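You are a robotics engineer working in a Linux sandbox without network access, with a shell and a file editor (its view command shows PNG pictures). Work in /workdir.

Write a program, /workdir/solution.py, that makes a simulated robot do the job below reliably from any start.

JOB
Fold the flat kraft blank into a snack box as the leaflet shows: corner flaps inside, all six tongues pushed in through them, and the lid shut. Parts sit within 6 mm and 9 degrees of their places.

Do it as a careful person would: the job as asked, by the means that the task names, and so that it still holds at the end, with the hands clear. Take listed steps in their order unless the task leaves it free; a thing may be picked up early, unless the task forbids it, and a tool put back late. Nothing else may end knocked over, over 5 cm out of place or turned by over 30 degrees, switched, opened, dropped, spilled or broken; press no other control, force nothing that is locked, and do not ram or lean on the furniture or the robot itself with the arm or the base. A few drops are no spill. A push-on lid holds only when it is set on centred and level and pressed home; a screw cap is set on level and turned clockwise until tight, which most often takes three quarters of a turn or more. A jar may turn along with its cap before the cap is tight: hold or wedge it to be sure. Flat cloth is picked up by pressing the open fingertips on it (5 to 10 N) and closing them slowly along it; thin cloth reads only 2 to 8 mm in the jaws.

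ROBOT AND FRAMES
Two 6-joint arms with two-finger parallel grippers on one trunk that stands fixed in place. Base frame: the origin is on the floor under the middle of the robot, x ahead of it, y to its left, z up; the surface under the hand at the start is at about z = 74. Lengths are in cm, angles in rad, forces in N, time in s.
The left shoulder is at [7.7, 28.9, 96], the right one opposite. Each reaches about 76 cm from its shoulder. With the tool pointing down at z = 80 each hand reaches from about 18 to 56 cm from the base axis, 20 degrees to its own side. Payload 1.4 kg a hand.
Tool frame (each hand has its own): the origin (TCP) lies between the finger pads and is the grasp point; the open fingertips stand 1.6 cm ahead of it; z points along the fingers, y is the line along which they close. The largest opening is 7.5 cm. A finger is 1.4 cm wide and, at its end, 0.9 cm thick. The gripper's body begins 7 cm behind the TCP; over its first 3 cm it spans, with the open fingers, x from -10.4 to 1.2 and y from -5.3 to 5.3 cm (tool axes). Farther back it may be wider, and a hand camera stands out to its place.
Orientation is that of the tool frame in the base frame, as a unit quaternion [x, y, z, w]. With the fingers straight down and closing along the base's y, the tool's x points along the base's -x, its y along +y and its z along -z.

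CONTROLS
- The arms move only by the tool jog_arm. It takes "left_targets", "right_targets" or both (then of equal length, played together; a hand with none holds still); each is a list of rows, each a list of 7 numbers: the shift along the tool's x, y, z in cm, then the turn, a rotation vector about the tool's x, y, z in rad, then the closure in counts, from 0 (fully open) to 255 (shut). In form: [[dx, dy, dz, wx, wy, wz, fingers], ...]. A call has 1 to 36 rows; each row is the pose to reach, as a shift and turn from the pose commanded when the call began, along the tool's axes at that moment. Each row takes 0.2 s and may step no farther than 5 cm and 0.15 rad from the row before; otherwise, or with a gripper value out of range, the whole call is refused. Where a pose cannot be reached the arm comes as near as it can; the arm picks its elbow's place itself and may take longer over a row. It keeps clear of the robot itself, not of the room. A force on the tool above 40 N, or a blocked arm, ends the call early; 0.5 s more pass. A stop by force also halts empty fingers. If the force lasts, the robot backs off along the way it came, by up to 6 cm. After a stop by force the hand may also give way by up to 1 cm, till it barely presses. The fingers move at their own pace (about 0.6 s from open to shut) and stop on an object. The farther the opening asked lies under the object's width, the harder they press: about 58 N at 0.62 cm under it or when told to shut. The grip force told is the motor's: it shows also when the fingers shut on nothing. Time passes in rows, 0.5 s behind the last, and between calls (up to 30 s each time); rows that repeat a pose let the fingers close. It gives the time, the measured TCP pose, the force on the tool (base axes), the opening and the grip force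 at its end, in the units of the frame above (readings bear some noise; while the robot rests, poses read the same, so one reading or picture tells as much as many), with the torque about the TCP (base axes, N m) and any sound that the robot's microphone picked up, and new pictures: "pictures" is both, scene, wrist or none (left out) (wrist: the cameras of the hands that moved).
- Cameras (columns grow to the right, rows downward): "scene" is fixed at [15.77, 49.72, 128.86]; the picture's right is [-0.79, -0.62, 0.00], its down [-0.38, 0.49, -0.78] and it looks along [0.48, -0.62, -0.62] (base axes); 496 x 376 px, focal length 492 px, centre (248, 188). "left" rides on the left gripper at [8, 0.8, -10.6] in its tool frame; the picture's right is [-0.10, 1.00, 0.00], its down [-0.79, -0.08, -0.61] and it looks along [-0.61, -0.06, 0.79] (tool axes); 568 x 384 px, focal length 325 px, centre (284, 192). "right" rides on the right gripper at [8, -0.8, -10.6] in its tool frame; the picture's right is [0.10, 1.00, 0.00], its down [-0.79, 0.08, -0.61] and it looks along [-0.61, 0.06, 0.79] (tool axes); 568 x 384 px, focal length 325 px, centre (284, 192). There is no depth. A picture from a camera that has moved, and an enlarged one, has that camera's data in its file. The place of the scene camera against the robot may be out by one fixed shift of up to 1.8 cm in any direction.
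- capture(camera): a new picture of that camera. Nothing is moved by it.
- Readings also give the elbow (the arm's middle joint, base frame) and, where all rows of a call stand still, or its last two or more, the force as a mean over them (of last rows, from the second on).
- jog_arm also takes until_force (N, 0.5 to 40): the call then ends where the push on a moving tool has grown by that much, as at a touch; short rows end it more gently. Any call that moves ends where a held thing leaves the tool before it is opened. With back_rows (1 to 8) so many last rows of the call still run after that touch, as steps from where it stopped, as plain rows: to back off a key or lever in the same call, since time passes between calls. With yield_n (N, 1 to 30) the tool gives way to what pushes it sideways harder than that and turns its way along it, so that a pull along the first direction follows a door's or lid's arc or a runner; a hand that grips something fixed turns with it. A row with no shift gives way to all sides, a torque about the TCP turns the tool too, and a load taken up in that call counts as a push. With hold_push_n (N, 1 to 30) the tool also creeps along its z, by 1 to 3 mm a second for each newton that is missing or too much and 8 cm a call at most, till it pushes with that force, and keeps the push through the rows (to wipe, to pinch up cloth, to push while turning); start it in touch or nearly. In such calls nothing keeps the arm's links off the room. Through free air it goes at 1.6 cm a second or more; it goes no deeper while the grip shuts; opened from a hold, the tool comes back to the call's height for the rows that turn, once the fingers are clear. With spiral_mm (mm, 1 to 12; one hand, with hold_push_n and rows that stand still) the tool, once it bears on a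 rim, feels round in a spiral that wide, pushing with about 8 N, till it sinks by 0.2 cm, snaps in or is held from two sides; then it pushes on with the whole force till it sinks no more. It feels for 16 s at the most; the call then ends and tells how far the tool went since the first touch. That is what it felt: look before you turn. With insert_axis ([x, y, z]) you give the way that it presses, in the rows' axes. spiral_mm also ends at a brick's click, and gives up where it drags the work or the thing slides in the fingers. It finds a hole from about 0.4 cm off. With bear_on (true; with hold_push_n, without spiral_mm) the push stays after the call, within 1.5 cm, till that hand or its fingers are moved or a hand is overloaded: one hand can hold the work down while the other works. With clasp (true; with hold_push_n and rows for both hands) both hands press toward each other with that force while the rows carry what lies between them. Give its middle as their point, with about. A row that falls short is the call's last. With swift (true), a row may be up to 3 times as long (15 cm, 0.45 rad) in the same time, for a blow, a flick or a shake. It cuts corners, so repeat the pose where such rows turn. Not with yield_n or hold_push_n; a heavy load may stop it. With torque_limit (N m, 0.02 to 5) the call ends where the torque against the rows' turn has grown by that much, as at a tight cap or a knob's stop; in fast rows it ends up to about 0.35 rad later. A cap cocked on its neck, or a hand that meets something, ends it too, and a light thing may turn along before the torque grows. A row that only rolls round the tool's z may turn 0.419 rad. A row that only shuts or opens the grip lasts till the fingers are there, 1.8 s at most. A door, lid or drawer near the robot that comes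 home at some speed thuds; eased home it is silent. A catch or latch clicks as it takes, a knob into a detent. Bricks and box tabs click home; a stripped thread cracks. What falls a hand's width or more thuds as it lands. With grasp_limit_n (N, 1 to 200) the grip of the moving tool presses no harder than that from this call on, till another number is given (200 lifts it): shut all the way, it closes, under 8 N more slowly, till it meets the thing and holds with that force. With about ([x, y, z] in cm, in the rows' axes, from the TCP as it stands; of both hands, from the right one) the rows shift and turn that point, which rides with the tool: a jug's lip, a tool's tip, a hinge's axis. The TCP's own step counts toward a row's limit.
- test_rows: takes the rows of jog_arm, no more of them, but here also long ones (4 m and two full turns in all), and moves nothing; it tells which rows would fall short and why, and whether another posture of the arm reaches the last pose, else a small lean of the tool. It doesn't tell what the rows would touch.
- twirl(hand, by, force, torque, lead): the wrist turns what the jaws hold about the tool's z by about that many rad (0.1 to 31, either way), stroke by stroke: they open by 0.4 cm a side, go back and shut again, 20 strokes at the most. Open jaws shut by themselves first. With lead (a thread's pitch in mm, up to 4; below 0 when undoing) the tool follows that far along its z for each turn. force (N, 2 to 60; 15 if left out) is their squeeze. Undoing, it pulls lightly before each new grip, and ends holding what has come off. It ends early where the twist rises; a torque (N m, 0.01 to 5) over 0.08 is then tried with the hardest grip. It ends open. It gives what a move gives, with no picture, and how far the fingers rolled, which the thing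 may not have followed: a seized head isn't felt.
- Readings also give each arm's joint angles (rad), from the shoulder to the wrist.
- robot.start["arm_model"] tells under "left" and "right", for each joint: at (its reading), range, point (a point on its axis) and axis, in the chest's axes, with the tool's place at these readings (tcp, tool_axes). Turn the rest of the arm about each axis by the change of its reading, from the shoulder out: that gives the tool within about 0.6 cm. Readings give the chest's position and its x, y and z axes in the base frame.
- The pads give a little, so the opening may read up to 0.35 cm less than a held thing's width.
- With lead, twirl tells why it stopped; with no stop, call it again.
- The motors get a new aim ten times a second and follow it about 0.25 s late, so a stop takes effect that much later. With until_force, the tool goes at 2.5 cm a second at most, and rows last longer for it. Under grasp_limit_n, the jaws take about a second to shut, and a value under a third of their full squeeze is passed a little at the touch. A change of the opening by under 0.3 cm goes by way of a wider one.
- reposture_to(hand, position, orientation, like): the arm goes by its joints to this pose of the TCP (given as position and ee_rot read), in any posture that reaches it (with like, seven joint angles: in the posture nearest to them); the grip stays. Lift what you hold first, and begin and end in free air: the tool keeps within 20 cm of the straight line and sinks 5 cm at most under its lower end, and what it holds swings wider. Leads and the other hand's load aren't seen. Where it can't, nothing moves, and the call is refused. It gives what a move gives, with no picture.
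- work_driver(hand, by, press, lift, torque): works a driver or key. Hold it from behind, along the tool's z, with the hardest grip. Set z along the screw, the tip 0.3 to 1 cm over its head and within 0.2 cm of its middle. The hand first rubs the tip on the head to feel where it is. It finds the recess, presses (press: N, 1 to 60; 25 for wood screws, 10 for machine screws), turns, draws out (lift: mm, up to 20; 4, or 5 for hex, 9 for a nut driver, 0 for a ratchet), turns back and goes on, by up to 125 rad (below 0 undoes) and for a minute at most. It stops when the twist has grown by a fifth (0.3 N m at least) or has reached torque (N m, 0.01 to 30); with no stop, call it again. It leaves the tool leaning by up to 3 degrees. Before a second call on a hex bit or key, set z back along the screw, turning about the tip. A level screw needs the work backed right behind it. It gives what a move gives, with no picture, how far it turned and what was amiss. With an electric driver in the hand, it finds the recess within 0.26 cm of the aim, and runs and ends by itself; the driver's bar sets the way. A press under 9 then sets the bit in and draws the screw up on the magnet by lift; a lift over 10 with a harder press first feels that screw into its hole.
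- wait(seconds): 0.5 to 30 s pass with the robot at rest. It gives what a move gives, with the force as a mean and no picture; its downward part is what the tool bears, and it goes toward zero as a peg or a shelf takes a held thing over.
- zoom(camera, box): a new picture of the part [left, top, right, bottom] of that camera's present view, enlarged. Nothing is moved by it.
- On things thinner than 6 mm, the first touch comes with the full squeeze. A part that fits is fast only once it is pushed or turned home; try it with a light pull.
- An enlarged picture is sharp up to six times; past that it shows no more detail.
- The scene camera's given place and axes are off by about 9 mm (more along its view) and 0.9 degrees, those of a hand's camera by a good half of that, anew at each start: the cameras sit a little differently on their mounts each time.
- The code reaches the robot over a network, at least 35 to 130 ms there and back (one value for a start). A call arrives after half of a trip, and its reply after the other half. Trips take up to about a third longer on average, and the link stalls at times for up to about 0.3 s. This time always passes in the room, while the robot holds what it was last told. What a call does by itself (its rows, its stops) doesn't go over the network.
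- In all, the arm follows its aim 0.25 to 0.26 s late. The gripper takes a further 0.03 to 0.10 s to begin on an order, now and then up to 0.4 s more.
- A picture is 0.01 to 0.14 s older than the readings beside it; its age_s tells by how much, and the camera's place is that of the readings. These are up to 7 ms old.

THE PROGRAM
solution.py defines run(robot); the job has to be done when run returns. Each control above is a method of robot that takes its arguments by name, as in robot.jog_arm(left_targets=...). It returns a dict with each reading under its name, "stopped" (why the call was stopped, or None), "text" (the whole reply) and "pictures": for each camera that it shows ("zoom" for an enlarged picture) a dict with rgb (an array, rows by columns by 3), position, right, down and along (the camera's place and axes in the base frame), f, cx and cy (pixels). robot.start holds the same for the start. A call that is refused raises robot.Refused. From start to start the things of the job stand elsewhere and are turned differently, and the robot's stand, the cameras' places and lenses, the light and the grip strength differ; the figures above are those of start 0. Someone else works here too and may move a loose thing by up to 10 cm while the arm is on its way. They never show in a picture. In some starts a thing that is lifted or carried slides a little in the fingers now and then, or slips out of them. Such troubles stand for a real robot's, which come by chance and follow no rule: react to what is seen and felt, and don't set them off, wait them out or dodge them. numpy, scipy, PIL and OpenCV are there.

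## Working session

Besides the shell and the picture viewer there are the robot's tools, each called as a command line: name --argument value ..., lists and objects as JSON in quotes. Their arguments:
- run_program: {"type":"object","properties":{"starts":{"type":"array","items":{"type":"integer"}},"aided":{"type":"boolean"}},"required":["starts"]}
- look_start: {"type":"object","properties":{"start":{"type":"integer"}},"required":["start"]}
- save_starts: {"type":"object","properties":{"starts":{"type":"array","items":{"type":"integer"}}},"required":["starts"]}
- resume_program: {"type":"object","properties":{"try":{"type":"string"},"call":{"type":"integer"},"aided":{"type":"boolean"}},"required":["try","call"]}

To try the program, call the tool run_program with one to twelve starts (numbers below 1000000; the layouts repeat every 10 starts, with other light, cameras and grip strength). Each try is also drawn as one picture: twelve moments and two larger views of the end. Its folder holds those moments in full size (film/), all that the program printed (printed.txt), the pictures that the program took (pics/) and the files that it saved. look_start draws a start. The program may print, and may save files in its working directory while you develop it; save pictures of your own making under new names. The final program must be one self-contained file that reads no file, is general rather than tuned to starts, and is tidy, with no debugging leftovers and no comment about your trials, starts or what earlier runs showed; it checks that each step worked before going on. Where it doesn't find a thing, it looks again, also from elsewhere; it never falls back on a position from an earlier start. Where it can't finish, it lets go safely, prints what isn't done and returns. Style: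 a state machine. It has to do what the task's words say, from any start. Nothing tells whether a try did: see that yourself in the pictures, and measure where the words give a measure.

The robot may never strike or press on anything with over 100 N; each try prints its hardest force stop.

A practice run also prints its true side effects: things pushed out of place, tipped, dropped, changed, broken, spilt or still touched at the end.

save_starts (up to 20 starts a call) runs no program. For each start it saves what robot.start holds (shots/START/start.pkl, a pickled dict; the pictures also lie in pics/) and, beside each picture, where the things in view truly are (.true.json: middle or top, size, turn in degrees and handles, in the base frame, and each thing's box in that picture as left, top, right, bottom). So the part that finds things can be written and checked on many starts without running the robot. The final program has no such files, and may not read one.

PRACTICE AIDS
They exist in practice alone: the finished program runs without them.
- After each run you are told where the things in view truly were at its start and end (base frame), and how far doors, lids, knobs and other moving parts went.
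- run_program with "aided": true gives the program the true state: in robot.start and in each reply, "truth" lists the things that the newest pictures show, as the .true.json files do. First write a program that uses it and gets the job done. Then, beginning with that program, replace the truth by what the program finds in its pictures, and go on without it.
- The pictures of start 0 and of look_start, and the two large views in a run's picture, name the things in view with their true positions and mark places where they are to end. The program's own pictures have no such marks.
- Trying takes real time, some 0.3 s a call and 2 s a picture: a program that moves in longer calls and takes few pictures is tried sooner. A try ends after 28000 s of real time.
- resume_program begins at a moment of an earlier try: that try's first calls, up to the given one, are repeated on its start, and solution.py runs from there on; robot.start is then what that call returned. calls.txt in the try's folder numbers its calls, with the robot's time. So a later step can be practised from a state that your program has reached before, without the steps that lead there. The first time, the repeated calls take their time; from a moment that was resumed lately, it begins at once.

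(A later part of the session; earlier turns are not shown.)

```bash
cd /workdir; cat src/g_plan.py src/c_card.py
```

```text
from f_calib import *  # DEV

# ---------------------------------------------------------------- keeping clear

TIP_HALF, TIP_THICK, TIP_LENGTH = 0.7, 0.9, 1.3
# The steps of a finger behind its tip: least x, most x, thickness, and from where to where along z.
FINGER_STEPS = ((-3.3, 0.7, 1.05, -3.0, -TIP_LENGTH), (-4.8, 0.7, 1.7, -4.7, -3.0),
                (-7.8, 0.8, 2.4, -6.4, -4.7), (-10.4, 1.0, 2.8, -8.1, -6.4))
# The body, the motor, the camera's bar and the camera: least x, most x, half width, and from where to where along z.
BODY_BLOCKS = ((-10.4, 1.2, 5.3, -11.6, -8.1), (-7.5, -1.3, 3.1, -18.0, -11.6),
               (-1.3, 7.0, 1.5, -14.5, -11.5), (6.2, 10.8, 2.9, -15.8, -11.4))
GRID_LOW, GRID_STEP, GRID_SIZE = vec(-15, 0, -22), 0.2, (150, 55, 130)
ARM_RADII = vec(3.4, 4, 4, 4.6, 4.3, 4.3, 4.3, 7, 4.5, 4.5, 4.5)
BENCH = vec(14.2, 90.5)  # The front and the top of what the arms stand on.


def wanted_room(z):
    """The clearance that a part of the hand should have, by its place along the fingers."""
    return 0.3 + 0.09 * np.abs(z)


class HandShape:
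    """The hand at one opening, but for its fingertips: a table of distances, and points on its surface."""

    known = {}

    @classmethod
    def of(cls, gap):
        gap = round(2 * gap) / 2
        if gap not in cls.known:
            cls.known[gap] = cls(gap)
        return cls.known[gap]

    def __init__(self, gap):
        boxes = [((x0, gap / 2, z0), (x1, gap / 2 + t, z1)) for x0, x1, t, z0, z1 in FINGER_STEPS]
        boxes += [((x0, -half, z0), (x1, half, z1)) for x0, x1, half, z0, z1 in BODY_BLOCKS]
        axes = np.ix_(*(GRID_LOW[k] + GRID_STEP * (np.arange(GRID_SIZE[k], dtype="f4") + 0.5) for k in range(3)))
        distance, skin, corners = np.inf, [], []
        for low, high in boxes:
            x, y, z = (np.maximum(low[k] - axes[k], axes[k] - high[k]) for k in range(3))
            outside = np.sqrt(np.maximum(x, 0) ** 2 + np.maximum(y, 0) ** 2 + np.maximum(z, 0) ** 2)
            distance = np.minimum(distance, outside + np.minimum(np.maximum(np.maximum(x, y), z), 0))
            grid = np.stack(np.meshgrid(*(np.linspace(a, b, int((b - a) / 1.6) + 2) for a, b in zip(low, high))), -1)
            ends = ((grid == low) | (grid == high)).sum(-1)
            skin.append(grid[ends > 0])
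            corners.append(grid[ends == 3])
        self.lack = (wanted_room(axes[2]) - distance).astype("f4").ravel()
        skin.append([(0, gap / 2 + 0.3, 0)])
        self.skin, self.corners = (np.unique(np.vstack([np.vstack(v), np.vstack(v) * (1, -1, 1)]), axis=0)
                                   for v in (skin, corners))

    def shortfall(self, p, R, points):
        """For each hand pose, by how much the nearest of the points is too near."""
        local = (points[None] - p[:, None]).astype("f4") @ R.astype("f4")
        local[..., 1] = np.abs(local[..., 1])
        cells = np.clip((local - GRID_LOW.astype("f4")) / GRID_STEP, 0, np.array(GRID_SIZE, "f4") - 1).astype("i4")
        return self.lack[(cells[..., 0] * GRID_SIZE[1] + cells[..., 1]) * GRID_SIZE[2] + cells[..., 2]].max(1, initial=-9)


def arm_spheres(model, q, p, R):
    """The middles of spheres that cover the arm from its wrist to its shoulder."""
    angles = q - JOINT_SQUARE
    swing, pitches = -model.side * angles[:, :1], np.cumsum(angles[:, 1:4], 1).T[..., None]
    out = np.cos(swing) * X + np.sin(swing) * Y
    ahead, up = np.cos(pitches) * out - np.sin(pitches) * Z, np.sin(pitches) * out + np.cos(pitches) * Z
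    wrist, shoulder = p + R @ WRIST_IN_HAND, vec(6, 30 * model.side, 96) + 2 * out
    return np.stack([wrist, wrist + 8 * ahead[2] - 0.5 * up[2], wrist + 5 * ahead[2] + 4 * up[2]]
                    + [wrist + WRIST_DROP * up[2] - 6 * k * ahead[1] for k in range(4)]
                    + [shoulder + UPPER_ARM * k / 4 * up[0] for k in (4, 3, 2, 1)], 1)


def spread_card():
    """Points over all panels, each with the distance from the fingertips within which it counts."""
    rows = []
    for name in PANELS:
        x0, x1, y0, y1 = PARTS[name][3]
        nx, ny = 4 * int((x1 - x0) / 1.4 + 1), 4 * int((y1 - y0) / 1.4 + 1)
        for i in range(nx + 1):
            for j in range(ny + 1):
                level = (i % 2 + j % 2 == 0) + (i % 4 + j % 4 == 0) + (i in (0, nx) or j in (0, ny))
                rows.append((NAMES.index(name), x0 + (x1 - x0) * i / nx, y0 + (y1 - y0) * j / ny, 0,
                             (4.5, 9, 99, 99)[level]))
    rows = np.array(rows)
    return rows[:, 0].astype(int), rows[:, 1:4], rows[:, 4]


SKIN_PART, SKIN_POINT, SKIN_RANGE = spread_card()


def card_skin(card, near, without=()):
    R = np.array([card.frames[name].R for name in NAMES])[SKIN_PART]
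    points = np.einsum("nij,nj->ni", R, SKIN_POINT) + np.array([card.frames[name].p for name in NAMES])[SKIN_PART]
    wanted = ~np.isin(SKIN_PART, [NAMES.index(name) for name in without])
    return points[wanted & (np.linalg.norm(points - near, axis=1) < SKIN_RANGE)]


class Room:
    """What one hand has to keep clear of, besides the card: the table, standing things and the other arm."""

    def __init__(self, hand, things, other=None, places=()):
        """The other arm is taken to be at all of its places, each given by joint angles and opening."""
        self.model, self.things, self.spheres = hand.model, things, np.full((len(ARM_RADII), 3), 999.0)
        for q, gap in places:
            pose = other.model.true_pose(q)
            self.things = np.vstack([self.things, pose @ HandShape.of(gap).skin])
            self.spheres = np.vstack([self.spheres, arm_spheres(other.model, q[None], pose.p[None], pose.R[None])[0]])

    def joints(self, p, R):
        back = self.model.foot().inv()
        return self.model.inverse(back @ p, back.R @ R) - self.model.cal[ZEROS]

    def shortfall(self, q, p, R, gap, points):
        """For each pose, by how much the hand or arm comes too near to anything, in cm."""
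        shape, middle = HandShape.of(gap), p.mean(0)
        points = np.vstack([points, self.things])
        points = points[np.linalg.norm(points - middle, axis=1) < 32 + np.ptp(p, axis=0).max()]
        heights = p[:, 2:] + R[:, 2] @ shape.corners.T - TABLE
        arm = arm_spheres(self.model, q, p, R)
        body = np.concatenate([arm, (p[:, None] + (R @ [(-4.4, -7.5, -1.5, 8.5), (0,) * 4,
                                                        (-14, -9, -9, -13.5)]).transpose(0, 2, 1))], 1)
        radii = np.r_[ARM_RADII, 3.5, 5.5, 5.5, 3]
        between = np.linalg.norm(body[:, :, None] - self.spheres, axis=3) - radii[:, None]
        between -= np.resize(ARM_RADII, len(self.spheres))
        near = np.linalg.norm(arm[:, :5, None] - points[::5], axis=3).min(2, initial=99) - ARM_RADII[:5]
        bench = np.linalg.norm(np.maximum(body[..., ::2] - BENCH, 0), axis=2) - radii - 3 * (np.arange(len(radii)) == 0)
        return np.max([shape.shortfall(p, R, points), (wanted_room(shape.corners[:, 2]) - heights).max(1),
                       3 * (2 - bench.min(1)), 10 * (-1.2 - q[:, 3]),
                       2.2 - between.min((1, 2)), 1.2 - near.min(1), (2 + TABLE + ARM_RADII - arm[..., 2]).max(1)], 0)


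class Touch:
    """A station of a stroke: the card as it then is, and where the hand is to be.

    The hand's point `lead` lies at the point. With a normal, the fingertips stand on the plane through the point.
    `finger` picks one finger of an open hand. The tool's axes are those of the stroke, turned by `ride`.
    The parts in `without` are meant to be touched."""

    def __init__(self, card, point, normal=None, gap=SHUT, finger=0, lead=(0, 0, 0), ride=np.eye(3), without=()):
        self.card, self.point, self.normal, self.ride = card, point, normal, ride
        self.gap, self.finger, self.without = gap, finger, without
        self.lead = vec(*lead) + finger * (gap + TIP_THICK) / 2 * Y

    def place(self, axes):
        R = self.ride @ axes
        p = self.point - R @ self.lead
        if self.normal is not None:
            half = vec(TIP_HALF, TIP_THICK / 2 if self.finger else TIP_THICK + self.gap / 2, 0)
            p = p + (np.abs(self.normal @ R) @ half)[..., None] * self.normal
        return p, R

    def pose(self, axes=np.eye(3)):
        return Pose(*self.place(axes))


def stroke_cost(room, touches, R=np.eye(3)[None], liking=lambda R: 0):
    """The cost of a stroke with each of the tool axes R, and its worst shortfall of clearance."""
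    cost, worst = np.zeros(len(R)) + liking(R), np.full(len(R), -np.inf)
    places = [touch.place(R) for touch in touches]
    joints = [room.joints(*place) for place in places]
    spare = np.min([np.minimum(q - JOINT_LOW, JOINT_HIGH - q).min(1) for q in joints], 0)
    stretch = np.min([q[:, 2] for q in joints], 0)
    cost += np.where(spare > 0.07, 3 * np.maximum(0.25 - spare, 0) + np.maximum(0.7 - stretch, 0), np.inf)
    for k in np.argsort([min(k % 3, 1) for k in range(len(touches))], kind="stable"):
        live = np.flatnonzero(cost + 3 * np.maximum(worst, 0) < np.min(cost) + 8)
        worst[np.setdiff1d(np.arange(len(R)), live)] = np.inf
        if len(live):
            touch = touches[k]
            lack = room.shortfall(joints[k][live], places[k][0][live], places[k][1][live], touch.gap,
                                  card_skin(touch.card, places[k][0][live].mean(0), touch.without))
            worst[live] = np.maximum(worst[live], lack)
    return cost + 3 * np.maximum(worst, 0) + 0.3 * np.maximum(worst, -1), worst


def find_way(room, start, end, gap, card):
    """Joint angles from which to which the arm swings to get from start to end without touching anything."""
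    model = room.model

    def lack(joints):
        poses = [model.true_pose(q) for q in joints]
        p, R = np.array([pose.p for pose in poses]), np.array([pose.R for pose in poses])
        points = card_skin(card, p[p[:, 2].argmin()])
        tips = p[:, None] + R[:, None, :, 1] * vec(-0.5, 0.5)[:, None] * gap
        near = np.linalg.norm(tips[:, :, None] - points, axis=3).min((1, 2))
        return np.max([room.shortfall(np.array(joints), p, R, gap, points), 1.8 - near, TABLE + 1.5 - p[:, 2]], 0)

    def free(a, b):
        count = int(np.abs(nodes[a] - nodes[b]) @ LEVERS / 1.5) + 2
        joints = nodes[a] + np.linspace(0, 1, count)[:, None] * (nodes[b] - nodes[a])
        allowed = np.max([ends[k] - np.abs(joints - nodes[k]) @ LEVERS / 12 for k in (0, 1)], 0)
        return np.all(lack(joints) < np.maximum(allowed, 0) + 0.15)

    def offer(q):
        if q is not None and lack([q])[0] < np.maximum(ends - np.abs(q - nodes[:2]) @ LEVERS / 12, 0).max():
            nodes.append(q)

    nodes, ends, verdicts = [start, end], lack([start, end]) + 0.2, {}
    for attempt in range(7):
        for _ in range(30):
            share = RANDOM.choice([0, 1, RANDOM.uniform()], p=(0.35, 0.35, 0.3))
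            near = model.true_pose(start + share * (end - start))
            reach = RANDOM.uniform(2, 9 + 4 * attempt)
            pose = near.backed(reach * RANDOM.uniform()).shifted(reach * (RANDOM.uniform() * Z + RANDOM.normal(0, 0.2, 3)))
            q = model.joints_for(Pose(pose.p, rot(RANDOM.normal(0, 0.02 * reach, 3)) @ pose.R), 0.08)
            offer(q)
            if q is not None and attempt > 1:
                offer(q - np.eye(6)[0] * RANDOM.uniform(0.1, 0.6))
        lengths = np.abs(np.array(nodes)[:, None] - nodes) @ LEVERS + 3
        for pair, verdict in verdicts.items():
            lengths[pair] *= verdict
        for _ in range(150):
            before = dijkstra(lengths, indices=0, return_predecessors=True)[1]
            if before[1] < 0:
                break
            way = [1]
            while way[0]:
                way.insert(0, before[way[0]])
            for a, b in zip(way, way[1:]):
                if (a, b) not in verdicts:
                    verdicts[a, b] = verdicts[b, a] = free(a, b)
                if not verdicts[a, b]:
                    lengths[a, b] = lengths[b, a] = 0
                    break
            else:
                return [nodes[k] for k in way[1:]]
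    return None
from b_arm import *  # DEV

# ---------------------------------------------------------------- the card

# The blank's plan, in cm: the origin is the middle of the floor, x runs to the right wall, y to the lid.
# Each part has its parent, a point of its crease, the way it lies from there and its rectangle.
PARTS = {
    "back": (None, (0, 0), (0, 0), (-6.77, 6.77, 5.7, 12.1)),
    "floor": ("back", (0, 5.7), (0, -1), (-6.9, 6.9, -5.7, 5.7)),
    "front": ("floor", (0, -5.7), (0, -1), (-6.77, 6.77, -12.0, -5.7)),
    "lid": ("back", (0, 12.1), (0, 1), (-7.53, 7.53, 12.1, 23.9)),
    "lip": ("lid", (0, 23.9), (0, 1), (-7.38, 7.38, 23.9, 26.8)),
}
SIDES = {"L": -1, "R": 1}
HOLES, TONGUES = {}, {}


def d_shape(middle, way, width, length):
    """The outline of a hole or tongue, from the middle of its straight side."""
    middle, way, radius = vec(*middle), vec(*way), width / 2
    across = vec(way[1], -way[0]) * radius
    arc = [middle + way * (length - radius + radius * np.sin(a)) + across * np.cos(a)
           for a in np.linspace(0, np.pi, 9)]
    return np.array([middle + across] + arc + [middle - across])


def add_side(n, s):
    for name, parent, near, far, low, high in (
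            ("wall", "floor", 6.9, 13.2, -5.7, 5.7), ("frontflap", "front", 6.77, 12.27, -11.9, -5.85),
            ("backflap", "back", 6.77, 10.17, 5.85, 11.9), ("skirt", "lid", 7.53, 10.43, 12.4, 23.88),
            ("lidflap", "lip", 7.38, 11.0, 24.02, 26.77)):
        PARTS[name + n] = (parent, (s * near, (low + high) / 2), (s, 0), (*sorted((s * near, s * far)), low, high))
    for name, parent, x, y, width, length in (
            ("fronttongue", "wall", 12.37, -3.9, 1.84, 1.71), ("backtongue", "wall", 12.37, 3.9, 1.84, 1.71),
            ("lidtongue", "skirt", 9.86, 21.72, 1.46, 1.35)):
        PARTS[name + n] = (parent + n, (s * x, y), (-s, 0), None)
        TONGUES[name + n] = d_shape((s * x, y), (-s, 0), width, length)
    HOLES["frontflap" + n] = d_shape((s * 8.57, -11.39), (0, 1), 2.1, 2.04)
    HOLES["backflap" + n] = d_shape((s * 8.57, 11.39), (0, -1), 2.1, 2.04)
    HOLES["lidflap" + n] = d_shape((s * 9.54, 26.37), (0, -1), 1.7, 1.65)


for side_name, side_sign in SIDES.items():
    add_side(side_name, side_sign)
NAMES = list(PARTS)
PANELS = [name for name in NAMES if PARTS[name][3]]
AS_CUT = dict.fromkeys(NAMES, 0.0) | dict.fromkeys(("front", "wallL", "wallR", "skirtL", "skirtR", "lip"), 12.0)


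def creases_to(name):
    return [name] + creases_to(PARTS[name][0]) if PARTS[name][0] else []


MOVED_BY = np.array([[crease in creases_to(name) for crease in NAMES] for name in NAMES], float)


class Card:
    """The card's state: the pose of its back wall's plane and the angle of every crease, in degrees."""

    def __init__(self, pose, angles):
        self.pose, self.angles = pose, dict(angles)
        self.frames, self.creases = {"back": pose}, {"back": (pose.p, np.zeros(3))}
        for name in NAMES[1:]:
            parent, point, way, _ = PARTS[name]
            point, axis, frame = vec(*point, 0), vec(way[1], -way[0], 0), self.frames[parent]
            self.frames[name] = frame @ hinge(point, axis, angles[name])
            self.creases[name] = (frame @ point, frame.R @ axis)

    def folded(self, **angles):
        return Card(self.pose, self.angles | angles)

    def moved(self, pose):
        return Card(pose, self.angles)

    def upright(self):
        """Whether the box stands on its floor, rather than lying on its back wall."""
        return self.pose.R[2, 1] > 0.7

    def at(self, name, point, off=0.0):
        """Where a point of a part is, or a point so far off its inner face."""
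        return self.frames[name] @ (*point, off)

    def corners(self, name):
        x0, x1, y0, y1 = PARTS[name][3]
        return self.frames[name] @ [(x0, y0, 0), (x1, y0, 0), (x1, y1, 0), (x0, y1, 0)]

    def hides(self, eye, points, margin=0.12):
        """Which points lie behind a panel, seen from the eye."""
        hidden = np.zeros(len(points), bool)
        for name in PANELS:
            x0, x1, y0, y1 = PARTS[name][3]
            back = self.frames[name].inv()
            start, ends = back @ eye, back @ points
            crossing = (start[2] * ends[:, 2] < 0) & (np.abs(ends[:, 2]) > 0.06)
            share = start[2] / np.where(crossing, start[2] - ends[:, 2], 1)
            x, y = (start[:2] + (ends[:, :2] - start[:2]) * share[:, None]).T
            hidden |= crossing & (x > x0 - margin) & (x < x1 + margin) & (y > y0 - margin) & (y < y1 + margin)
        return hidden

    def edge_points(self):
        """Points along all edges and creases, and the direction of the line at each."""
        R = np.array([self.frames[name].R for name in NAMES])[EDGE_PART]
        p = np.array([self.frames[name].p for name in NAMES])[EDGE_PART]
        return np.einsum("nij,nj->ni", R, EDGE_POINT) + p, np.einsum("nij,nj->ni", R, EDGE_WAY)

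    def free_edges(self):
        """Which edge points show as a step in brightness rather than as a dark groove."""
        bent = np.array([name in TONGUES and self.angles[name] > 12 for name in NAMES])
        return (EDGE_KIND == RIM) | bent[EDGE_OWNER]


RIM, CREASE, SLIT = range(3)


def trace_edges():
    rows = []

    def line(name, a, b, kind, trim=0.0, owner=None):
        a, b = vec(*a, 0), vec(*b, 0)
        length = np.linalg.norm(b - a) - 2 * trim
        count = max(1, round(length / 0.35))
        rows.extend((NAMES.index(name), NAMES.index(owner or name), kind,
                     *(a + unit(b - a) * (trim + (k + 0.5) * length / count)), *unit(b - a)) for k in range(count))

    def on_crease(name, middle, axis):
        _, point, way, _ = PARTS[name]
        return way[axis] != 0 and abs(middle[axis] - point[axis]) < 0.01

    for name in PANELS:
        x0, x1, y0, y1 = PARTS[name][3]
        ring = [(x0, y0), (x1, y0), (x1, y1), (x0, y1), (x0, y0)]
        for a, b in zip(ring, ring[1:]):
            middle, axis = (vec(*a) + b) / 2, int(a[1] == b[1])
            if on_crease(name, middle, axis):
                line(name, a, b, CREASE, 0.12)
            elif not any(PARTS[child][0] == name and on_crease(child, middle, axis) for child in PANELS):
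                line(name, a, b, RIM, 0.12)
    for name, outline in HOLES.items():
        for a, b in zip(outline, np.roll(outline, 1, 0)):
            line(name, a, b, RIM)
    for name, outline in TONGUES.items():
        for a, b in zip(outline, outline[1:]):
            line(name, a, b, SLIT)
            line(PARTS[name][0], b, a, SLIT, owner=name)
    rows = np.array(rows)
    return *rows[:, :3].astype(int).T, rows[:, 3:6], rows[:, 6:]


EDGE_PART, EDGE_OWNER, EDGE_KIND, EDGE_POINT, EDGE_WAY = trace_edges()
```

```bash
cd /workdir; cat src/e_motion.py src/d_vision.py
```

```text
from d_vision import *  # DEV

# ---------------------------------------------------------------- moving

SHUT, OPEN, WIDEST = 0.0, 7.5, 7.5
FRICTION = vec(2, 5.5, 3.5, 4.5, 3.5, 3.3) / 1000  # How far each joint trails its command, in rad.
STIFFNESS = vec(80, 80, 80, 10, 10, 10) * 100  # Of each joint, in N cm a rad.
LEVERS = vec(40, 35, 30, 22, 18, 9)  # About how far the hand moves with each joint, in cm a rad.
LONGEST_ROW = vec(4.7, 0.143)  # In cm and in rad.
MOST_LEAD = vec(8, 0.12)  # An arm that trails its command by much more, in cm or in rad at a joint, counts as blocked.


class Trouble(Exception):
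    """A step did not go as planned."""


class Hand:
    """One arm: its model, what it was last told and what it last read."""

    def __init__(self, name, reply):
        self.name, self.model = name, ArmModel(1 if name == "left" else -1)
        self.read(reply)
        self.halt(self.reading)
        self.gap, self.checks = OPEN, 1000

    def read(self, reply):
        self.reading = Pose(reply[self.name + "_position"],
                            Rotation.from_quat(reply[self.name + "_ee_rot"]).as_matrix())
        q = np.delete(vec(*reply[self.name + "_joint angles"]), 2)
        pose, points, axes = self.model.forward(q)
        tcp = pose.backed(TIP).p
        slopes = np.cross(axes, tcp - points).T
        self.q = q + slopes.T @ np.linalg.solve(slopes @ slopes.T + 100 * np.eye(3), self.reading.p - tcp)
        self.opening, self.force = reply[self.name + "_opening"], vec(*reply[self.name + "_force"])

    def halt(self, sent):
        """Give up the present goal and take up from where the hand is. The robot holds the pose `sent`."""
        self.sent, self.goal, self.trim, self.checks = sent, self.q, np.zeros(6), 0
        self.push = self.pushing = np.zeros(3)

    def check(self):
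        """After a stop, the pose that the robot holds is known only roughly. Each arrival in free air tells more."""
        self.checks = 1 if np.linalg.norm(self.pose.p - self.target.p) > 1 else self.checks + 1
        self.sent = self.sent.toward(self.model.forward(self.q + self.trim)[0].backed(TIP), 1 / self.checks)

    @property
    def pose(self):
        return self.model.true_pose(self.q)

    @property
    def target(self):
        return self.model.true_pose(self.goal)

    def joints_for(self, pose):
        q = self.model.joints_for(pose)
        if q is None:
            raise Trouble(f"the {self.name} hand cannot reach {pose.p.round(1)}")
        return q

    def row(self, q, gap):
        """Take the next aim, led by what friction holds back. Gives the TCP's pose and the closure."""
        moving = np.clip(np.abs(q - self.goal) / FRICTION, 0, 1)
        self.trim = self.trim + moving * (np.sign(q - self.goal) * FRICTION - self.trim)
        self.goal, self.gap = q, gap
        self.pushing = self.pushing + np.clip(self.push - self.pushing, -1.5, 1.5)
        levers = self.levers(q)
        lead = levers @ self.pushing / STIFFNESS
        lead = lead / max(1, *(np.linalg.norm(lead @ levers), np.abs(lead).max()) / MOST_LEAD)
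        return self.model.forward(q + self.trim + lead)[0].backed(TIP), int(round(255 * (1 - gap / WIDEST)))

    def targets(self, aims):
        """The rows of one call, from the TCP's poses and closures."""
        shifts = [(self.sent.inv() @ pose, closure) for pose, closure in aims]
        return [[*map(float, shift.p), *map(float, rotvec(shift.R)), closure] for shift, closure in shifts]

    def levers(self, q):
        pose, points, axes = self.model.forward(q)
        return np.cross(axes, pose.p - points)

    def line(self, poses, step=1.0, gap=None):
        """Joint angles and openings along straight lines through the poses."""
        track, last = [], self.target
        for pose in poses:
            shift, angle = last.gap(pose)
            count = max(1, int(np.ceil(max(shift / step, angle / min(0.11, 0.1 * step)))))
            track += [self.joints_for(last.toward(pose, (k + 1) / count)) for k in range(count)]
            last = pose
        return [(q, self.gap if gap is None else gap) for q in track]

    def swing(self, joints, gap=None):
        """Joint angles and openings along straight lines in joint space. The opening changes half way."""
        whole, start = [], self.goal
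        for end in joints:
            count = 1
            while True:
                track = [start + (end - start) * k / count for k in range(count + 1)]
                poses = [self.model.forward(q)[0] for q in track]
                worst = max(max(shift / 3.2, angle / 0.125) for shift, angle in map(Pose.gap, poses, poses[1:]))
                if worst <= 1:
                    break
                count = max(count + 1, int(count * worst))
            whole, start = whole + track[1:] + [end], end
        return [(q, self.gap if gap is None or 2 * k + 1 < len(whole) else gap) for k, q in enumerate(whole)]


class Rig:
    """The robot with its two hands and three cameras."""

    def __init__(self, robot):
        self.robot = robot
        self.left, self.right = self.hands = Hand("left", robot.start), Hand("right", robot.start)
        for hand in self.hands:
            picture = robot.start["pictures"][hand.name]
            hand.model.mount = hand.reading.backed(-TIP).inv() @ stated_pose(picture)
            hand.lens = vec(picture["f"], picture["cx"], picture["cy"])

    def other(self, hand):
        return self.right if hand is self.left else self.left

    def call(self, control, **arguments):
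        try:
            reply = getattr(self.robot, control)(**arguments)
        except self.robot.Refused as refusal:
            for hand in self.hands:
                hand.halt(hand.sent)
            raise Trouble(f"a call was refused: {refusal}") from refusal
        if "left_position" in reply:
            for hand in self.hands:
                hand.read(reply)
        return reply

    def play(self, tracks, rest=0, **options):
        """Run the hands along their tracks together. A shorter track waits at its end."""
        rows = [[(hand.sent, None) for hand in tracks]]
        for k in range(max(map(len, tracks.values())) + rest):
            steps = [(last, *hand.row(*track[min(k, len(track) - 1)]))
                     for (last, _), (hand, track) in zip(rows[-1], tracks.items())]
            count = 1 + int(np.max([last.gap(pose) / LONGEST_ROW for last, pose, _ in steps]))
            rows += [[(last.toward(pose, (n + 1) / count), closure) for last, pose, closure in steps] for n in range(count)]
        for first in range(1, len(rows), 36):
            aims = dict(zip(tracks, zip(*rows[first:first + 36])))
            reply = self.call("jog_arm", **{hand.name + "_targets": hand.targets(aims[hand]) for hand in aims}, **options)
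            for hand in aims:
                hand.sent = aims[hand][-1][0]
            if reply["stopped"] or "out of reach" in reply["text"]:
                for hand in self.hands if reply["stopped"] else tracks:
                    hand.halt(hand.reading)
                raise Trouble(f"a move ended early: {reply['stopped'] or reply['text']}")

    def move(self, hand, *poses, step=1.0, gap=None, rest=0):
        self.play({hand: hand.line(poses, step, gap)}, rest)

    def grip(self, hand, gap, **options):
        self.play({hand: [(hand.goal, gap)]}, 1, **options)

    def press(self, hand, force):
        """Let a hand that touches something push on it with this force from now on."""
        hand.push = np.array(force, float)
        self.play({hand: [(hand.goal, hand.gap)]}, int(np.abs(hand.push - hand.pushing).max() / 1.5))

    def settle(self, hand, within=0.08, tries=3):
        """Lead the command until the hand has come to its goal."""
        for _ in range(tries):
            if np.linalg.norm(hand.target.p - hand.pose.p) < within:
                break
            hand.trim = np.clip(hand.trim + 0.9 * (hand.goal - hand.q), -0.03, 0.03)
            self.play({hand: [(hand.goal, hand.gap)]})

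    def picture(self, camera, box=None):
        if box is None:
            return self.call("capture", camera=camera)["pictures"][camera]
        return self.call("zoom", camera=camera, box=[int(edge) for edge in box])["pictures"]["zoom"]

    def view(self, hand, box=None):
        """What a hand's camera shows, once the arm has come to rest."""
        for _ in range(4):
            before = hand.q
            self.call("wait", seconds=0.5)
            if np.abs(hand.q - before).max() < 0.002:
                break
        return View(self.picture(hand.name, box), hand.model.camera(hand.q), None if box is None else 0)

    def scene(self):
        picture = self.picture("scene")
        return View(picture, stated_pose(picture), 1.12)

    def close_up(self, hand, point, radius):
        """An enlarged view of what lies within a radius of a point."""
        seen = hand.model.camera(hand.q).inv() @ point
        half = radius * hand.lens[0] / seen[2] * vec(1.48, 1)
        middle = np.clip(hand.lens[0] * seen[:2] / seen[2] + hand.lens[1:], half, 2 * hand.lens[1:] - half)
        return self.view(hand, np.r_[middle - half, middle + half])
from c_card import *  # DEV

# ---------------------------------------------------------------- seeing

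STILL = (0, 0, 0, 0, 0, 0)
DARK = 80  # The robot is darker than this, and greyer than shaded card.


def stated_pose(picture):
    u, _, v = np.linalg.svd(np.c_[picture["right"], picture["down"], picture["along"]])
    return Pose(picture["position"], u @ v)


class View:
    """A picture and the pose of its camera."""

    def __init__(self, picture, pose, grey=None):
        """`grey` is the robot's ratio of red to blue. A hand's camera reads it off its own gripper."""
        self.rgb, self.pose, self.prior = picture["rgb"], pose, pose
        self.f, self.centre = picture["f"], vec(picture["cx"], picture["cy"]) - 0.5
        self.size = vec(*self.rgb.shape[1::-1])
        self.tone = np.log(self.rgb.astype("f4") + 12)
        smooth = cv2.blur(self.rgb, (3, 3)).astype("f4")
        warmth = (smooth[..., 0] + 6) / (smooth[..., 2] + 6)
        robot = (smooth.max(2) < DARK) & (warmth < 1.2 * (np.median(warmth[-60:-10, 240:330]) if grey is None else grey))
        self.dark = cv2.dilate(cv2.erode(robot.astype("u1"), np.ones((3, 3))), np.ones((9, 9))) > 0
        self.fields = {}

    def project(self, points):
        """Pixels, and the points in the camera's axes."""
        seen = (points - self.pose.p) @ self.pose.R
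        return self.centre + self.f * seen[..., :2] / np.maximum(seen[..., 2:], 1), seen

    def inside(self, pixels, seen, border=3):
        return np.all((pixels > border) & (pixels < self.size - 1 - border), -1) & (seen[..., 2] > 2)

    def lines(self, card):
        """Of the card's edge points that face this camera: number, place, pixel, direction, place in the camera."""
        points, ways = card.edge_points()
        index = np.flatnonzero(~card.hides(self.pose.p, points))
        pixels, seen = self.project(points[index])
        along = self.project(points[index] + 0.05 * ways[index])[0] - pixels
        return index, points[index], pixels, along / (np.linalg.norm(along, axis=1)[:, None] + 1e-9), seen

    def read(self, image, pixels):
        return cv2.remap(image, pixels[..., 0].astype("f4"), pixels[..., 1].astype("f4"),
                         cv2.INTER_LINEAR, borderMode=cv2.BORDER_REPLICATE)

    def edge_field(self, blur):
        """The direction of the edges at each pixel, as the cosine and sine of twice its angle."""
        if blur not in self.fields:
            smooth = cv2.GaussianBlur(self.tone, (0, 0), 1.2)
            gx, gy = cv2.Sobel(smooth, cv2.CV_32F, 1, 0) / 8, cv2.Sobel(smooth, cv2.CV_32F, 0, 1) / 8
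            xx, yy, xy = (gx * gx).sum(2), (gy * gy).sum(2), (gx * gy).sum(2)
            field = np.stack([yy - xx, -2 * xy], -1) / (xx + yy + 2e-4)[..., None]
            field[self.dark] = 0
            self.fields[blur] = cv2.GaussianBlur(field, (0, 0), blur) - cv2.GaussianBlur(field, (0, 0), 5 * blur)
        return self.fields[blur]

    def agreement(self, points, ways, blur, toll):
        """How well lines through the points lie on edges of the picture. Each point in open view costs a toll."""
        pixels, seen = self.project(points)
        du, dv = np.moveaxis(self.project(points + 0.05 * ways)[0] - pixels, -1, 0)
        u, v = np.moveaxis(np.clip(pixels + 0.5, 0, self.size - 1).astype(int), -1, 0)
        field = self.edge_field(blur)[v, u]
        value = (field[..., 0] * (du * du - dv * dv) + field[..., 1] * 2 * du * dv) / (du * du + dv * dv + 1e-9)
        return ((value - toll) * (self.inside(pixels, seen) & ~self.dark[v, u])).sum(-1)

    def align(self, card, reach=60):
        """Turn and shift the camera so that the card's lines lie roughly on those of the picture."""
        half = reach // 2
        field = cv2.resize(self.edge_field(1.5), None, fx=0.5, fy=0.5, interpolation=cv2.INTER_AREA)
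        shape, field = field.shape, np.pad(field, ((half, half), (half, half), (0, 0)))
        _, _, pixels, along, seen = self.lines(card)
        angle, best = np.arctan2(along[:, 1], along[:, 0]), (-np.inf,)
        for roll in np.radians(np.arange(-7.5, 7.6, 1.5)):
            for scale in (0.94, 0.97, 1, 1.03, 1.06):
                moved = (pixels - self.centre) @ rot(Z * roll)[:2, :2].T * scale + self.centre
                ok = self.inside(moved, seen)
                cells, twice = (moved[ok] / 2).astype(int), 2 * (angle[ok] + roll)
                stencil = np.zeros(shape, "f4")
                np.add.at(stencil, (cells[:, 1], cells[:, 0]), np.c_[np.cos(twice), np.sin(twice)])
                _, score, _, (u, v) = cv2.minMaxLoc(cv2.matchTemplate(field, stencil, cv2.TM_CCORR))
                best = max(best, (score, roll, scale, 2 * (u - half), 2 * (v - half)))
        _, roll, scale, du, dv = best
        self.pose = self.pose @ Pose(R=rot(vec(dv / self.f, -du / self.f, -roll)))
        self.pose = self.prior = self.pose.backed(np.median(seen[:, 2]) * (1 / scale - 1))

    def match(self, card, reach):
        """Look across each line of the card for the picture's edge, within reach pixels."""
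        lines = self.lines(card)
        index, points, pixels, along, seen = (item[self.inside(lines[2], lines[4])] for item in lines)
        if not len(index):
            return None
        across, steps = np.c_[-along[:, 1], along[:, 0]], np.arange(-reach - 4, reach + 4.01, 0.5)
        rays = pixels[:, None] + steps[:, None] * across[:, None]
        profile = sum(self.read(self.tone, rays + k * along[:, None]) for k in (-1.5, 0, 1.5)) / 3
        dark = self.read(self.dark.astype("f4"), rays) > 0.5
        step = 2 * np.linalg.norm(gaussian_filter1d(profile, 1.6, axis=1, order=1), axis=2)
        groove = 12 * gaussian_filter1d(profile.mean(2), 2.4, axis=1, order=2)
        strength = np.where(card.free_edges()[index, None], step, groove)
        before, at, after, steps = strength[:, :-2], strength[:, 1:-1], strength[:, 2:], steps[1:-1]
        peak = (at > before) & (at >= after) & (at > 0.008) & ~dark[:, 1:-1] & (np.abs(steps) <= reach)
        trust = np.where(peak, at / (np.abs(at) + 0.03), 0)
        pick = np.arange(len(index)), (trust * np.exp(-0.85 * (steps / reach) ** 2)).argmax(1)
        bend = np.minimum(before[pick] - 2 * at[pick] + after[pick], -1e-9)
        offset = steps[pick[1]] + 0.5 * np.clip(0.5 * (before[pick] - after[pick]) / bend, -0.5, 0.5)
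        slope = np.c_[across, -(across * seen[:, :2]).sum(1) / seen[:, 2]] * self.f / seen[:, 2:]
        return dict(index=index, points=points, slope=slope @ self.pose.R.T, offset=offset, trust=trust[pick],
                    open=~dark[:, dark.shape[1] // 2], scale=self.f / seen[:, 2])


class Fit:
    """Fits the card's pose and creases, and the cameras' poses, to the edges in some views.

    Each is held to its first value within a spread: cm and degrees for poses, degrees for creases."""

    def __init__(self, card, views, pose_spread, crease_spread, view_spread, reaches=(10, 7, 5, 3, 3, 2)):
        self.prior, self.card, self.views = card, card, [copy(view) for view in views]
        in_radians = vec(1, 1, 1, *np.radians([1, 1, 1]))
        spread = np.r_[vec(*pose_spread) * in_radians, np.radians([crease_spread.get(n, 0) for n in NAMES]),
                       np.tile(vec(*view_spread) * in_radians, len(views))]
        self.weight = 1 / np.maximum(spread, 1e-5) ** 2
        for reach in reaches:
            self.step(reach)
        self.matches = [view.match(self.card, 2) for view in self.views]

    def drift(self):
        def apart(now, then):
            return np.r_[now.p - then.p, rotvec(now.R @ then.R.T)]
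        return np.concatenate([apart(self.card.pose, self.prior.pose),
                               np.radians([self.card.angles[n] - self.prior.angles[n] for n in NAMES])]
                              + [apart(view.pose, view.prior) for view in self.views])

    def step(self, reach):
        card, first = self.card, 6 + len(NAMES)
        pivots, axes = (np.array([card.creases[name][k] for name in NAMES]) for k in (0, 1))
        blocks = [np.zeros((0, len(self.weight) + 3))]
        for k, view in enumerate(self.views):
            found = view.match(card, reach)
            if found is None:
                continue
            slope, points = found["slope"], found["points"]
            rows = np.zeros((len(slope), len(self.weight)))
            rows[:, :6] = np.c_[slope, np.cross(points - card.pose.p, slope)]
            rows[:, 6:first] = ((np.cross(points, slope) @ axes.T - slope @ np.cross(axes, pivots).T)
                                * MOVED_BY[EDGE_PART[found["index"]]])
            rows[:, first + 6 * k:first + 6 * k + 6] = -np.c_[slope, np.cross(points - view.pose.p, slope)]
            noise = np.hypot(max(0.35 * reach, 0.6), 0.025 * found["scale"])
            blocks.append(np.c_[rows, found["offset"], found["trust"], noise])
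        table = np.vstack(blocks)
        rows, (offset, trust, noise) = table[:, :-3], table[:, -3:].T
        drift, change = self.drift(), np.zeros(len(self.weight))
        for _ in range(5):
            weight = 0.25 * trust / (noise ** 2 + 2 * (offset - rows @ change) ** 2)
            self.information = rows.T @ (rows * weight[:, None]) + np.diag(self.weight)
            change = np.linalg.solve(self.information, rows.T @ (weight * offset) - self.weight * drift)
        self.card = Card(Pose(card.pose.p + change[:3], rot(change[3:6]) @ card.pose.R),
                         {n: card.angles[n] + np.degrees(d) for n, d in zip(NAMES, change[6:first])})
        for view, d in zip(self.views, change[first:].reshape(-1, 6)):
            view.pose = Pose(view.pose.p + d[:3], rot(d[3:]) @ view.pose.R)

    def support(self, names=NAMES):
        """How many of the edge points of these parts lie on an edge, and how many are in open view."""
        hits = shown = 0
        for found in filter(None, self.matches):
            mine = np.isin(EDGE_PART[found["index"]], [NAMES.index(name) for name in names]) & found["open"]
            hits += np.sum(mine & (found["trust"] > 0) & (np.abs(found["offset"]) < 0.8 + 0.03 * found["scale"]))
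            shown += np.sum(mine)
        return int(hits), int(shown)

    def merit(self):
        hits, shown = self.support()
        return hits - 0.6 * shown

    def share(self, names=NAMES):
        hits, shown = self.support(names)
        return hits / shown if shown else 0.0


def scan_crease(card, name, views):
    """The card with one crease at the angle that the pictures bear out best. The lid may droop over the table's edge."""
    mine = MOVED_BY[EDGE_PART, NAMES.index(name)] > 0

    def score(folded):
        points, ways = (item[mine] for item in folded.edge_points())
        shown = [~folded.hides(view.pose.p, points) for view in views]
        return sum(view.agreement(points[k], ways[k], 1.5, 0.15) for view, k in zip(views, shown))

    return max((card.folded(**{name: angle}) for angle in range(-16 * (name == "lid"), 135, 2)), key=score)


def search_table(card, views, reach, swing, count=4):
    """The likeliest places of the card within a reach in cm and a swing in degrees of where it was."""
    points, ways = card.edge_points()
    middle, steps = points.mean(0), np.arange(-reach, reach + 0.1, 0.7)
    shifts = np.stack(np.meshgrid(steps, steps, [0]), -1).reshape(-1, 3)
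    shown = [np.flatnonzero(~card.hides(view.pose.p, points))[::4] for view in views]
    turns = [hinge(middle, Z, angle) for angle in np.arange(-swing, swing + 1, 3)]
    scores = np.array([sum(view.agreement(way @ points[k] + shifts[:, None], ways[k] @ way.R.T, 4, 0.03)
                           for view, k in zip(views, shown)) for way in turns])
    peaks = np.argwhere(scores == maximum_filter(scores.reshape(len(turns), len(steps), -1), 5).reshape(scores.shape))
    peaks = peaks[np.argsort(-scores[tuple(peaks.T)])[:count]]
    return [card.moved(turns[i].shifted(shifts[j]) @ card.pose) for i, j in peaks]


def find_card(card, view, swing):
    """The card, anywhere round where it is expected, in a view whose camera is only roughly known."""
    guesses = search_table(card, [view], 18, swing)
    return max((Fit(guess, [view], (2, 2, 0, 0, 0, 6), {}, (0.7, 0.7, 1, 1, 1, 1)) for guess in guesses), key=Fit.merit)


def mend(fit, refine, doubtful, others=()):
    """Try other angles for the doubtful creases, and for those of the others that the pictures do not bear out."""
    for name in NAMES[1:]:
        hits, shown = fit.support([name])
        if name in doubtful or (name in others and shown >= 10 and hits < 0.8 * shown):
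            other = scan_crease(fit.card, name, fit.views)
            if abs(other.angles[name] - fit.card.angles[name]) > 2:
                other = refine(other)
                fit = other if other.merit() > fit.merit() + 8 * (name not in doubtful) else fit
    return fit


def recognise(card, views, doubtful, others):
    """Fit the card to some views, starting from how it is expected to be."""
    spread = (0.5, 0.5, 0.1, 2, 2, 3) if card.upright() else (0.5, 0.5, 0.03, 0.3, 0.3, 3)

    def refine(guess):
        return Fit(guess, views, spread, dict.fromkeys(PANELS[1:], 4), np.repeat((0.03, 0.1), 3))

    best = refine(card)
    if best.share() > 0.6:
        best = mend(best, refine, doubtful, others)
    if best.share() < 0.85:
        guesses = [best] + [refine(guess) for guess in search_table(card, views, 12, 36)]
        best = mend(max(guesses, key=Fit.merit), refine, doubtful, others)
    return best


def gauge_tongue(card, tongue, view, free, most):
    """A tongue's angle in an enlarged view of it, or 0 where nothing stands out of its opening."""
    view.align(card)
    fit = Fit(card, [view], STILL, dict.fromkeys(free, 3), (0.3, 0.3, 0.3, 1, 1, 1), (20, 14, 10, 7, 5))
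    card, view = fit.card, fit.views[0]
    outline = np.pad(TONGUES[tongue], ((0, 0), (0, 1)))
    rim = view.project(card.frames[PARTS[tongue][0]] @ outline)[0]
    view.dark = view.dark | (cv2.polylines(np.zeros(view.dark.shape, "u1"), [rim.astype("i4")], True, 1, 16) > 0)
    view.fields = {}
    ways = np.repeat(np.diff(outline, axis=0), 5, 0)
    points = np.repeat(outline[:-1], 5, 0) + ways * np.resize(np.arange(0.1, 1, 0.2), len(ways))[:, None]
    angles, scores = np.arange(10, most), []
    for angle in angles:
        folded = card.folded(**{tongue: angle})
        frame = folded.frames[tongue]
        shown = ~folded.hides(view.pose.p, frame @ points, 0)
        scores.append(view.agreement((frame @ points)[shown], ways[shown] @ frame.R.T, 3, 0.05))
    DEV.note("gauge", tongue, angles[np.argmax(scores)], max(scores))  # DEV
    return angles[np.argmax(scores)] if max(scores) > 4 else 0
```

```bash
cd /workdir; sed -n 272,304p src/h_work.py; cat src/devhook.py; cat dev/go.py; cat dev/dry2.py; cat /tmp/t1.py; cat dev/re_state.py
```

```text
            if q is not None and q[2] > 0.6 and room.shortfall(q[None], pose.p[None], R[None], SHUT, np.zeros((0, 3)))[0] < -3.5:
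                found.append((pose, q, model.camera_slopes(q) * CAL_SPREAD * np.repeat((10, 300), 3)[:, None]))
        known, chosen = np.eye(len(CAL_MEAN)), []
        while found and len(chosen) < count:
            gains = [np.linalg.slogdet(known + slopes.T @ slopes)[1] for _, _, slopes in found]
            chosen.append(found.pop(np.argmax(gains)))
            known += chosen[-1][2].T @ chosen[-1][2]
        poses, q = [self.overlook(hand)], hand.goal
        while chosen:
            pose, q, _ = chosen.pop(np.argmin([np.abs(item[1] - q) @ LEVERS for item in chosen]))
            poses.append(pose)
        return poses

    def survey(self, focus, doubtful=()):
        """Look at the card with both hands, about a panel's middle, and fit its state."""
        views = []
        for hand in self.rig.hands:
            self.park(hand)
        for hand in self.rig.hands:
            self.look_at(hand, self.card.corners(focus).mean(0) + 2 * hand.model.side * Y)
            views.append(self.rig.view(hand))
        if DEV.fake: return DEV.pretend(self)  # DEV
        self.worked.update(doubtful)
        fit = recognise(self.card, views, doubtful, self.worked)
        if fit.share() < 0.85:
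            fit = max(fit, recognise(self.seen, views, doubtful, self.worked), key=Fit.merit)
        DEV.fitted(self, fit)  # DEV
        if fit.share() < 0.75:
            raise Trouble("the card is not to be seen")
        self.card = self.seen = fit.card

    def sight(self, hand, free=()):
        """The card as this hand sees it from where it is, which takes out what its arm's model misses there."""
"""Development-only printing and checking against the truth."""
import numpy as np, time, pickle
class D:
    aided=True; fake=False; rig=None; shots=[]; verbose=True; looks=True; off=None; t0=time.time()
    def say(s,tag,hand,R,cost,worst):
        if s.verbose or worst>0.3:
            import xp; print(f'   {tag} {hand.name[0].upper()} {xp.aer(hand.model.side,R)} {cost:.1f}/{worst:.1f}')
    def note(s,tag,*v): print('  ',tag,*[np.round(x,2) if not isinstance(x,str) else x for x in v])
    def true(s,n=None):
        r=s.rig.robot; t=r.fresh(r.n if n is None else n)
        if 'back' in t: t['floor']=t.pop('back')
        return t
    def truth(s,tag,*names,hand=None):
        if not s.looks or s.fake or not s.aided or (s.looks is not True and tag not in s.looks): return
        r=s.rig.robot; n=r.n+1; b=r.box
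        for cam in ([hand.name,s.rig.other(hand).name,'scene'] if hand else ['scene','left','right']):
            s.rig.picture(cam); t=s.true(n); b=r.box
            if all(k in t for k in names): break
        print('  ',tag,*[f'{k}={t.get(k,"?")}' for k in names],f"box={b[0]['centre'][:2]} {b[0]['yaw']:.0f} t{b[0]['tilt']}" if b and b[1]>=n and not hand else '',f'gap={hand.opening} off={np.round(hand.pose.p-hand.target.p,2)}' if hand else '')
    def shot(s,w,eye=(-45,-10,30)):
        if s.fake:
            import viz; s.shots.append(viz.render(w.card,[(h.pose,h.gap) for h in w.rig.hands],eye,at=w.card.corners('back').mean(0)+[3,0,5]))
    def fitted(s,w,fit):
        import devkit; from a_geom import rotvec
        r=w.rig.robot; t=s.true(r.n-4); c=fit.card; F=c.frames['floor']
        show=[f"{n}={a:.0f}"+(f"({t[n]:.0f})" if n in t and abs(t[n]-a)>1.5 else '' if n in t else '?') for n,a in c.angles.items() if abs(a-w.card.angles[n])>2 or abs(t.get(n,a)-a)>2.5]
        print(f'  SEEN {r.n} t={time.time()-s.t0:.0f}',fit.support(),np.round(c.pose.p[:2],1),'%.1f'%np.degrees(np.arctan2(F.R[1,0],F.R[0,0])),*show)
        devkit.save(f'seen_{r.n}.png',np.hstack([devkit.draw(v,c,1.2) for v in fit.views]))
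        for v in fit.views: v.fields={}
        pickle.dump((w.card,[(v.rgb,v.f,v.centre,v.prior) for v in fit.views],t),open(f'seen_{r.n}.pkl','wb'))
    def sighted(s,w,hand,fit,error,free):
        import devkit
        print('   sight',fit.support(),np.round(error@hand.pose.p-hand.pose.p,2),*[round(fit.card.angles[n],1) for n in free])
        devkit.save(f'sight_{w.rig.robot.n}.png',devkit.draw(fit.views[0],fit.card,1.5))
    def table(s,t,wood,deep,pale,slope):
        import cv2
        im=np.zeros(wood.shape+(3,),'u1'); im[wood]=(150,110,60); im[deep]=(255,220,0); im[pale]=(200,200,255)
        im=cv2.resize(im[::-1,::-1],None,fx=2.4,fy=2.4,interpolation=0); uv=lambda x,y:(int((43.75-y)*4.8),int((81.75-x)*4.8))
        cv2.line(im,uv(t.edge,44),uv(t.edge,-44),(255,0,0)); cv2.line(im,uv(20,t.end),uv(90,t.end),(255,0,0)); cv2.line(im,uv(t.foot+44*slope,44),uv(t.foot-44*slope,-44),(255,0,0))
        for p in t.low: cv2.circle(im,uv(*p[:2]),1,(0,120,0),-1)
        s.map=im; cv2.imwrite('map.png',im[...,::-1])
        print(f'  TABLE edge {t.edge} end {t.end} foot {t.foot:.1f} slope {slope:.2f} low {len(t.low)} ymax {t.low[:,1].max(initial=-99)}')
    resume=None; stop=None; patch=None; cpu0=0
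    def begin(s,robot,job=None):
        import devkit,sys,os
        sys.stdout=open('log.txt','w',buffering=1); s.t0=time.time()
        if s.resume:
            job=pickle.load(open('/workdir/runs/%s/snap_%d.pkl'%s.resume,'rb')); job.__dict__.setdefault('worked',set()); job.__dict__.setdefault('waver',0); job.rig.robot=devkit.Proxy(robot,s.resume[1])
            if s.patch: s.patch(job)
        else: job.rig.robot=devkit.Proxy(robot)
        s.rig=job.rig; s.aided='truth' in robot.start
        return job
    def state(s,w,state,part):
        n=getattr(w.rig.robot,'n',0)
        if not s.fake: pickle.dump(w,open(f'snap_{n}.pkl','wb'))
        print(f'STATE {n} {state.__name__} {part or ""} t={time.time()-s.t0:.0f} cpu={time.process_time():.0f}')
        if s.stop and s.stop(w,state.__name__,part): raise StopIteration
    def trouble(s,w,e):
        import traceback
        print('TROUBLE',getattr(w.rig.robot,'n',0),str(e)[:200].replace('\n',' '),'<',' '.join(f.name for f in traceback.extract_tb(e.__traceback__)[1:]))
        if s.fake: raise StopIteration
    holds=None
    def hold(s,tongue,hold,k):
        if s.holds and k==0: hold=s.holds[np.random.default_rng().integers(len(s.holds))]
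        print('   HOLD',tongue,hold,k); return hold
    def pretend(s,w):
        a=w.card.angles
        w.card=w.card.folded(**{k:v for k,v in dict(skirtL=87,skirtR=87,lidflapL=94,lidflapR=94,frontflapL=86,frontflapR=86,backflapL=86,backflapR=86).items() if a[k]>60})
        w.seen=w.card
    def gauged(s,w,tongue):
        print('   GAUGE',tongue,w.card.angles[tongue],s.true(w.rig.robot.n-12).get(tongue,'?'))
    def end(s,w):
        if s.fake: return
        r=w.rig.robot; pickle.dump(w,open(f'snap_{r.n}.pkl','wb')); n=r.n
        print(f'END {n} t={time.time()-s.t0:.0f} cpu={time.process_time():.0f}')
        if not s.aided: return
        import i_job as J
        w.rig.picture('scene')
        if w.card.upright():
            for h in w.rig.hands:
                for hd,dip,roll in ((-90,55,0),(-20,55,0),(-60,78,0)):
                    if all(k in s.true(n) for k in J.NAMES[1:]): break
                    try:
                        w.go(h,J.Touch(w.card,w.card.corners('lid').mean(0)-3*J.Z,lead=h.model.camera_in_hand()@(0,-6,28)).pose(J.held(h,hd,dip,roll))); w.rig.picture(h.name)
                    except J.Trouble: pass
                w.park(h)
        t=s.true(n); old=s.true(0); want=lambda k:36 if 'lidtongue' in k else 65 if 'tongue' in k else 90
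        bad=[k for k in J.NAMES[1:] if abs(old.get(k,0)-want(k))>9]
        print('FINAL','OK' if not bad else 'BAD '+','.join(bad),*[f"{k}={old.get(k,0):.0f}{'' if k in t else '?'}" for k in J.NAMES[1:]],r.box and (r.box[0]['centre'],r.box[0]['yaw'],r.box[0]['tilt']))
    def store(s,w,view,tag):
        if s.fake: return
        r=w.rig.robot
        pickle.dump((w.card,[(view.rgb,view.f,view.centre,view.prior)],s.true(r.n-8)),open(f'{tag}_{r.n}.pkl','wb'))
DEV=D()
"""Freeze src and write a dev solution.py.  usage: go.py [python statements run before the job]"""
import sys,shutil,os,time
d='/workdir/frozen/%d'%time.time(); shutil.copytree('/workdir/src',d,ignore=shutil.ignore_patterns('__pycache__'))
open('/workdir/solution.py','w').write(f'''import sys,traceback
sys.path.insert(0,{d!r}); import i_job
sys.path.insert(0,'/workdir/dev')
from xp import *
DEV.verbose=False; DEV.looks=False
{chr(10).join(sys.argv[1:])}
def run(robot):
    out=sys.stdout
    try: i_job.run(robot)
    except StopIteration: print('STOPPED',DEV.rig.robot.n)
    except Exception: traceback.print_exc(file=sys.stdout)
    sys.stdout=out
''')
"""Dry-run the state machine on a layout with its real calibration and table.  usage: dry2.py LAYOUT [statements]"""
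import sys,os; sys.path.insert(0,'/workdir/dev'); os.makedirs('/tmp/dry',exist_ok=True); os.chdir('/tmp/dry')
from xp import *
k=int(sys.argv[1]); robot=FakeRobot()
o=start(f'069_start1{k}',48,robot); rig=o['rig']; rig.robot=robot
card,table=pickle.load(open(f'/tmp/table{k}.pkl','rb'))
w=Job(rig); w.card=w.seen=card; w.table=table; w.things=table.things; DEV.verbose=False; DEV.shot=lambda *a:None
exec('\n'.join(sys.argv[2:]))
print('goal',w.folding_place().p,w.lid_place().p)
try: print(w.run())
except StopIteration: pass
print('rows',robot.rows)
if DEV.shots: sheet(DEV.shots,3)
import g_plan as G, h_work as H
def why(w,hand,touches,axes,beside=None):
    room=w.room(hand,beside); room0=G.Room(hand,w.things)
    for t in touches:
        p,R=t.place(axes[None]); q=room.joints(p,R)
        pts=G.card_skin(t.card,p[0],t.without); sh=G.HandShape.of(t.gap)
        l=[sh.shortfall(p,R,pts[k:k+1])[0] for k in range(len(pts))]; k=int(np.argmax(l))
        heights = p[:, 2:] + R[:, 2] @ sh.corners.T - TABLE
        a=room.shortfall(q,p,R,t.gap,pts)[0]
        if a>0.3: print('  WHY all %.1f alone %.1f card %.1f'%(a,room0.shortfall(q,p,R,t.gap,pts)[0],l[k]),'at',np.round(t.card.pose.inv()@pts[k],1),'tool',np.round(Pose(p[0],R[0]).inv()@pts[k],1),'things %.1f'%sh.shortfall(p,R,w.things)[0],'table %.1f'%(G.wanted_room(sh.corners[:,2])-heights).max(),np.round(q[0],2))
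old=Job.choose
def ch(w,hand,touches,choices,liking=lambda R:0,beside=None,free=False):
    ax=old(w,hand,touches,choices,liking,beside,free); why(w,hand,touches[::max(1,len(touches)//3)],ax,beside); return ax
Job.choose=ch
"""Dry-run one state from a snapshot.  usage: re_state.py RUN N [statements]"""
import sys,os; sys.path.insert(0,'/workdir/dev'); os.makedirs('/tmp/dry',exist_ok=True); os.chdir('/tmp/dry')
from xp import *
w=pickle.load(open('/workdir/runs/%s/snap_%s.pkl'%tuple(sys.argv[1:3]),'rb')); robot=FakeRobot(); robot.bind(w.rig); w.rig.robot=robot; DEV.rig=w.rig; DEV.fake=True; DEV.shot=lambda *a:None
w.__dict__.setdefault("worked",set()); w.__dict__.setdefault("waver",0)
rig=w.rig; play=rig.play; plays=[]
def logged(tracks,*a,**k):
    plays.append({h.name:(h.goal,[q for q,_ in t]) for h,t in tracks.items()}); return play(tracks,*a,**k)
rig.play=logged
state,part=w.next_state()
exec('\n'.join(sys.argv[3:]) or 'state(part)')
if DEV.shots: sheet(DEV.shots,3)
```

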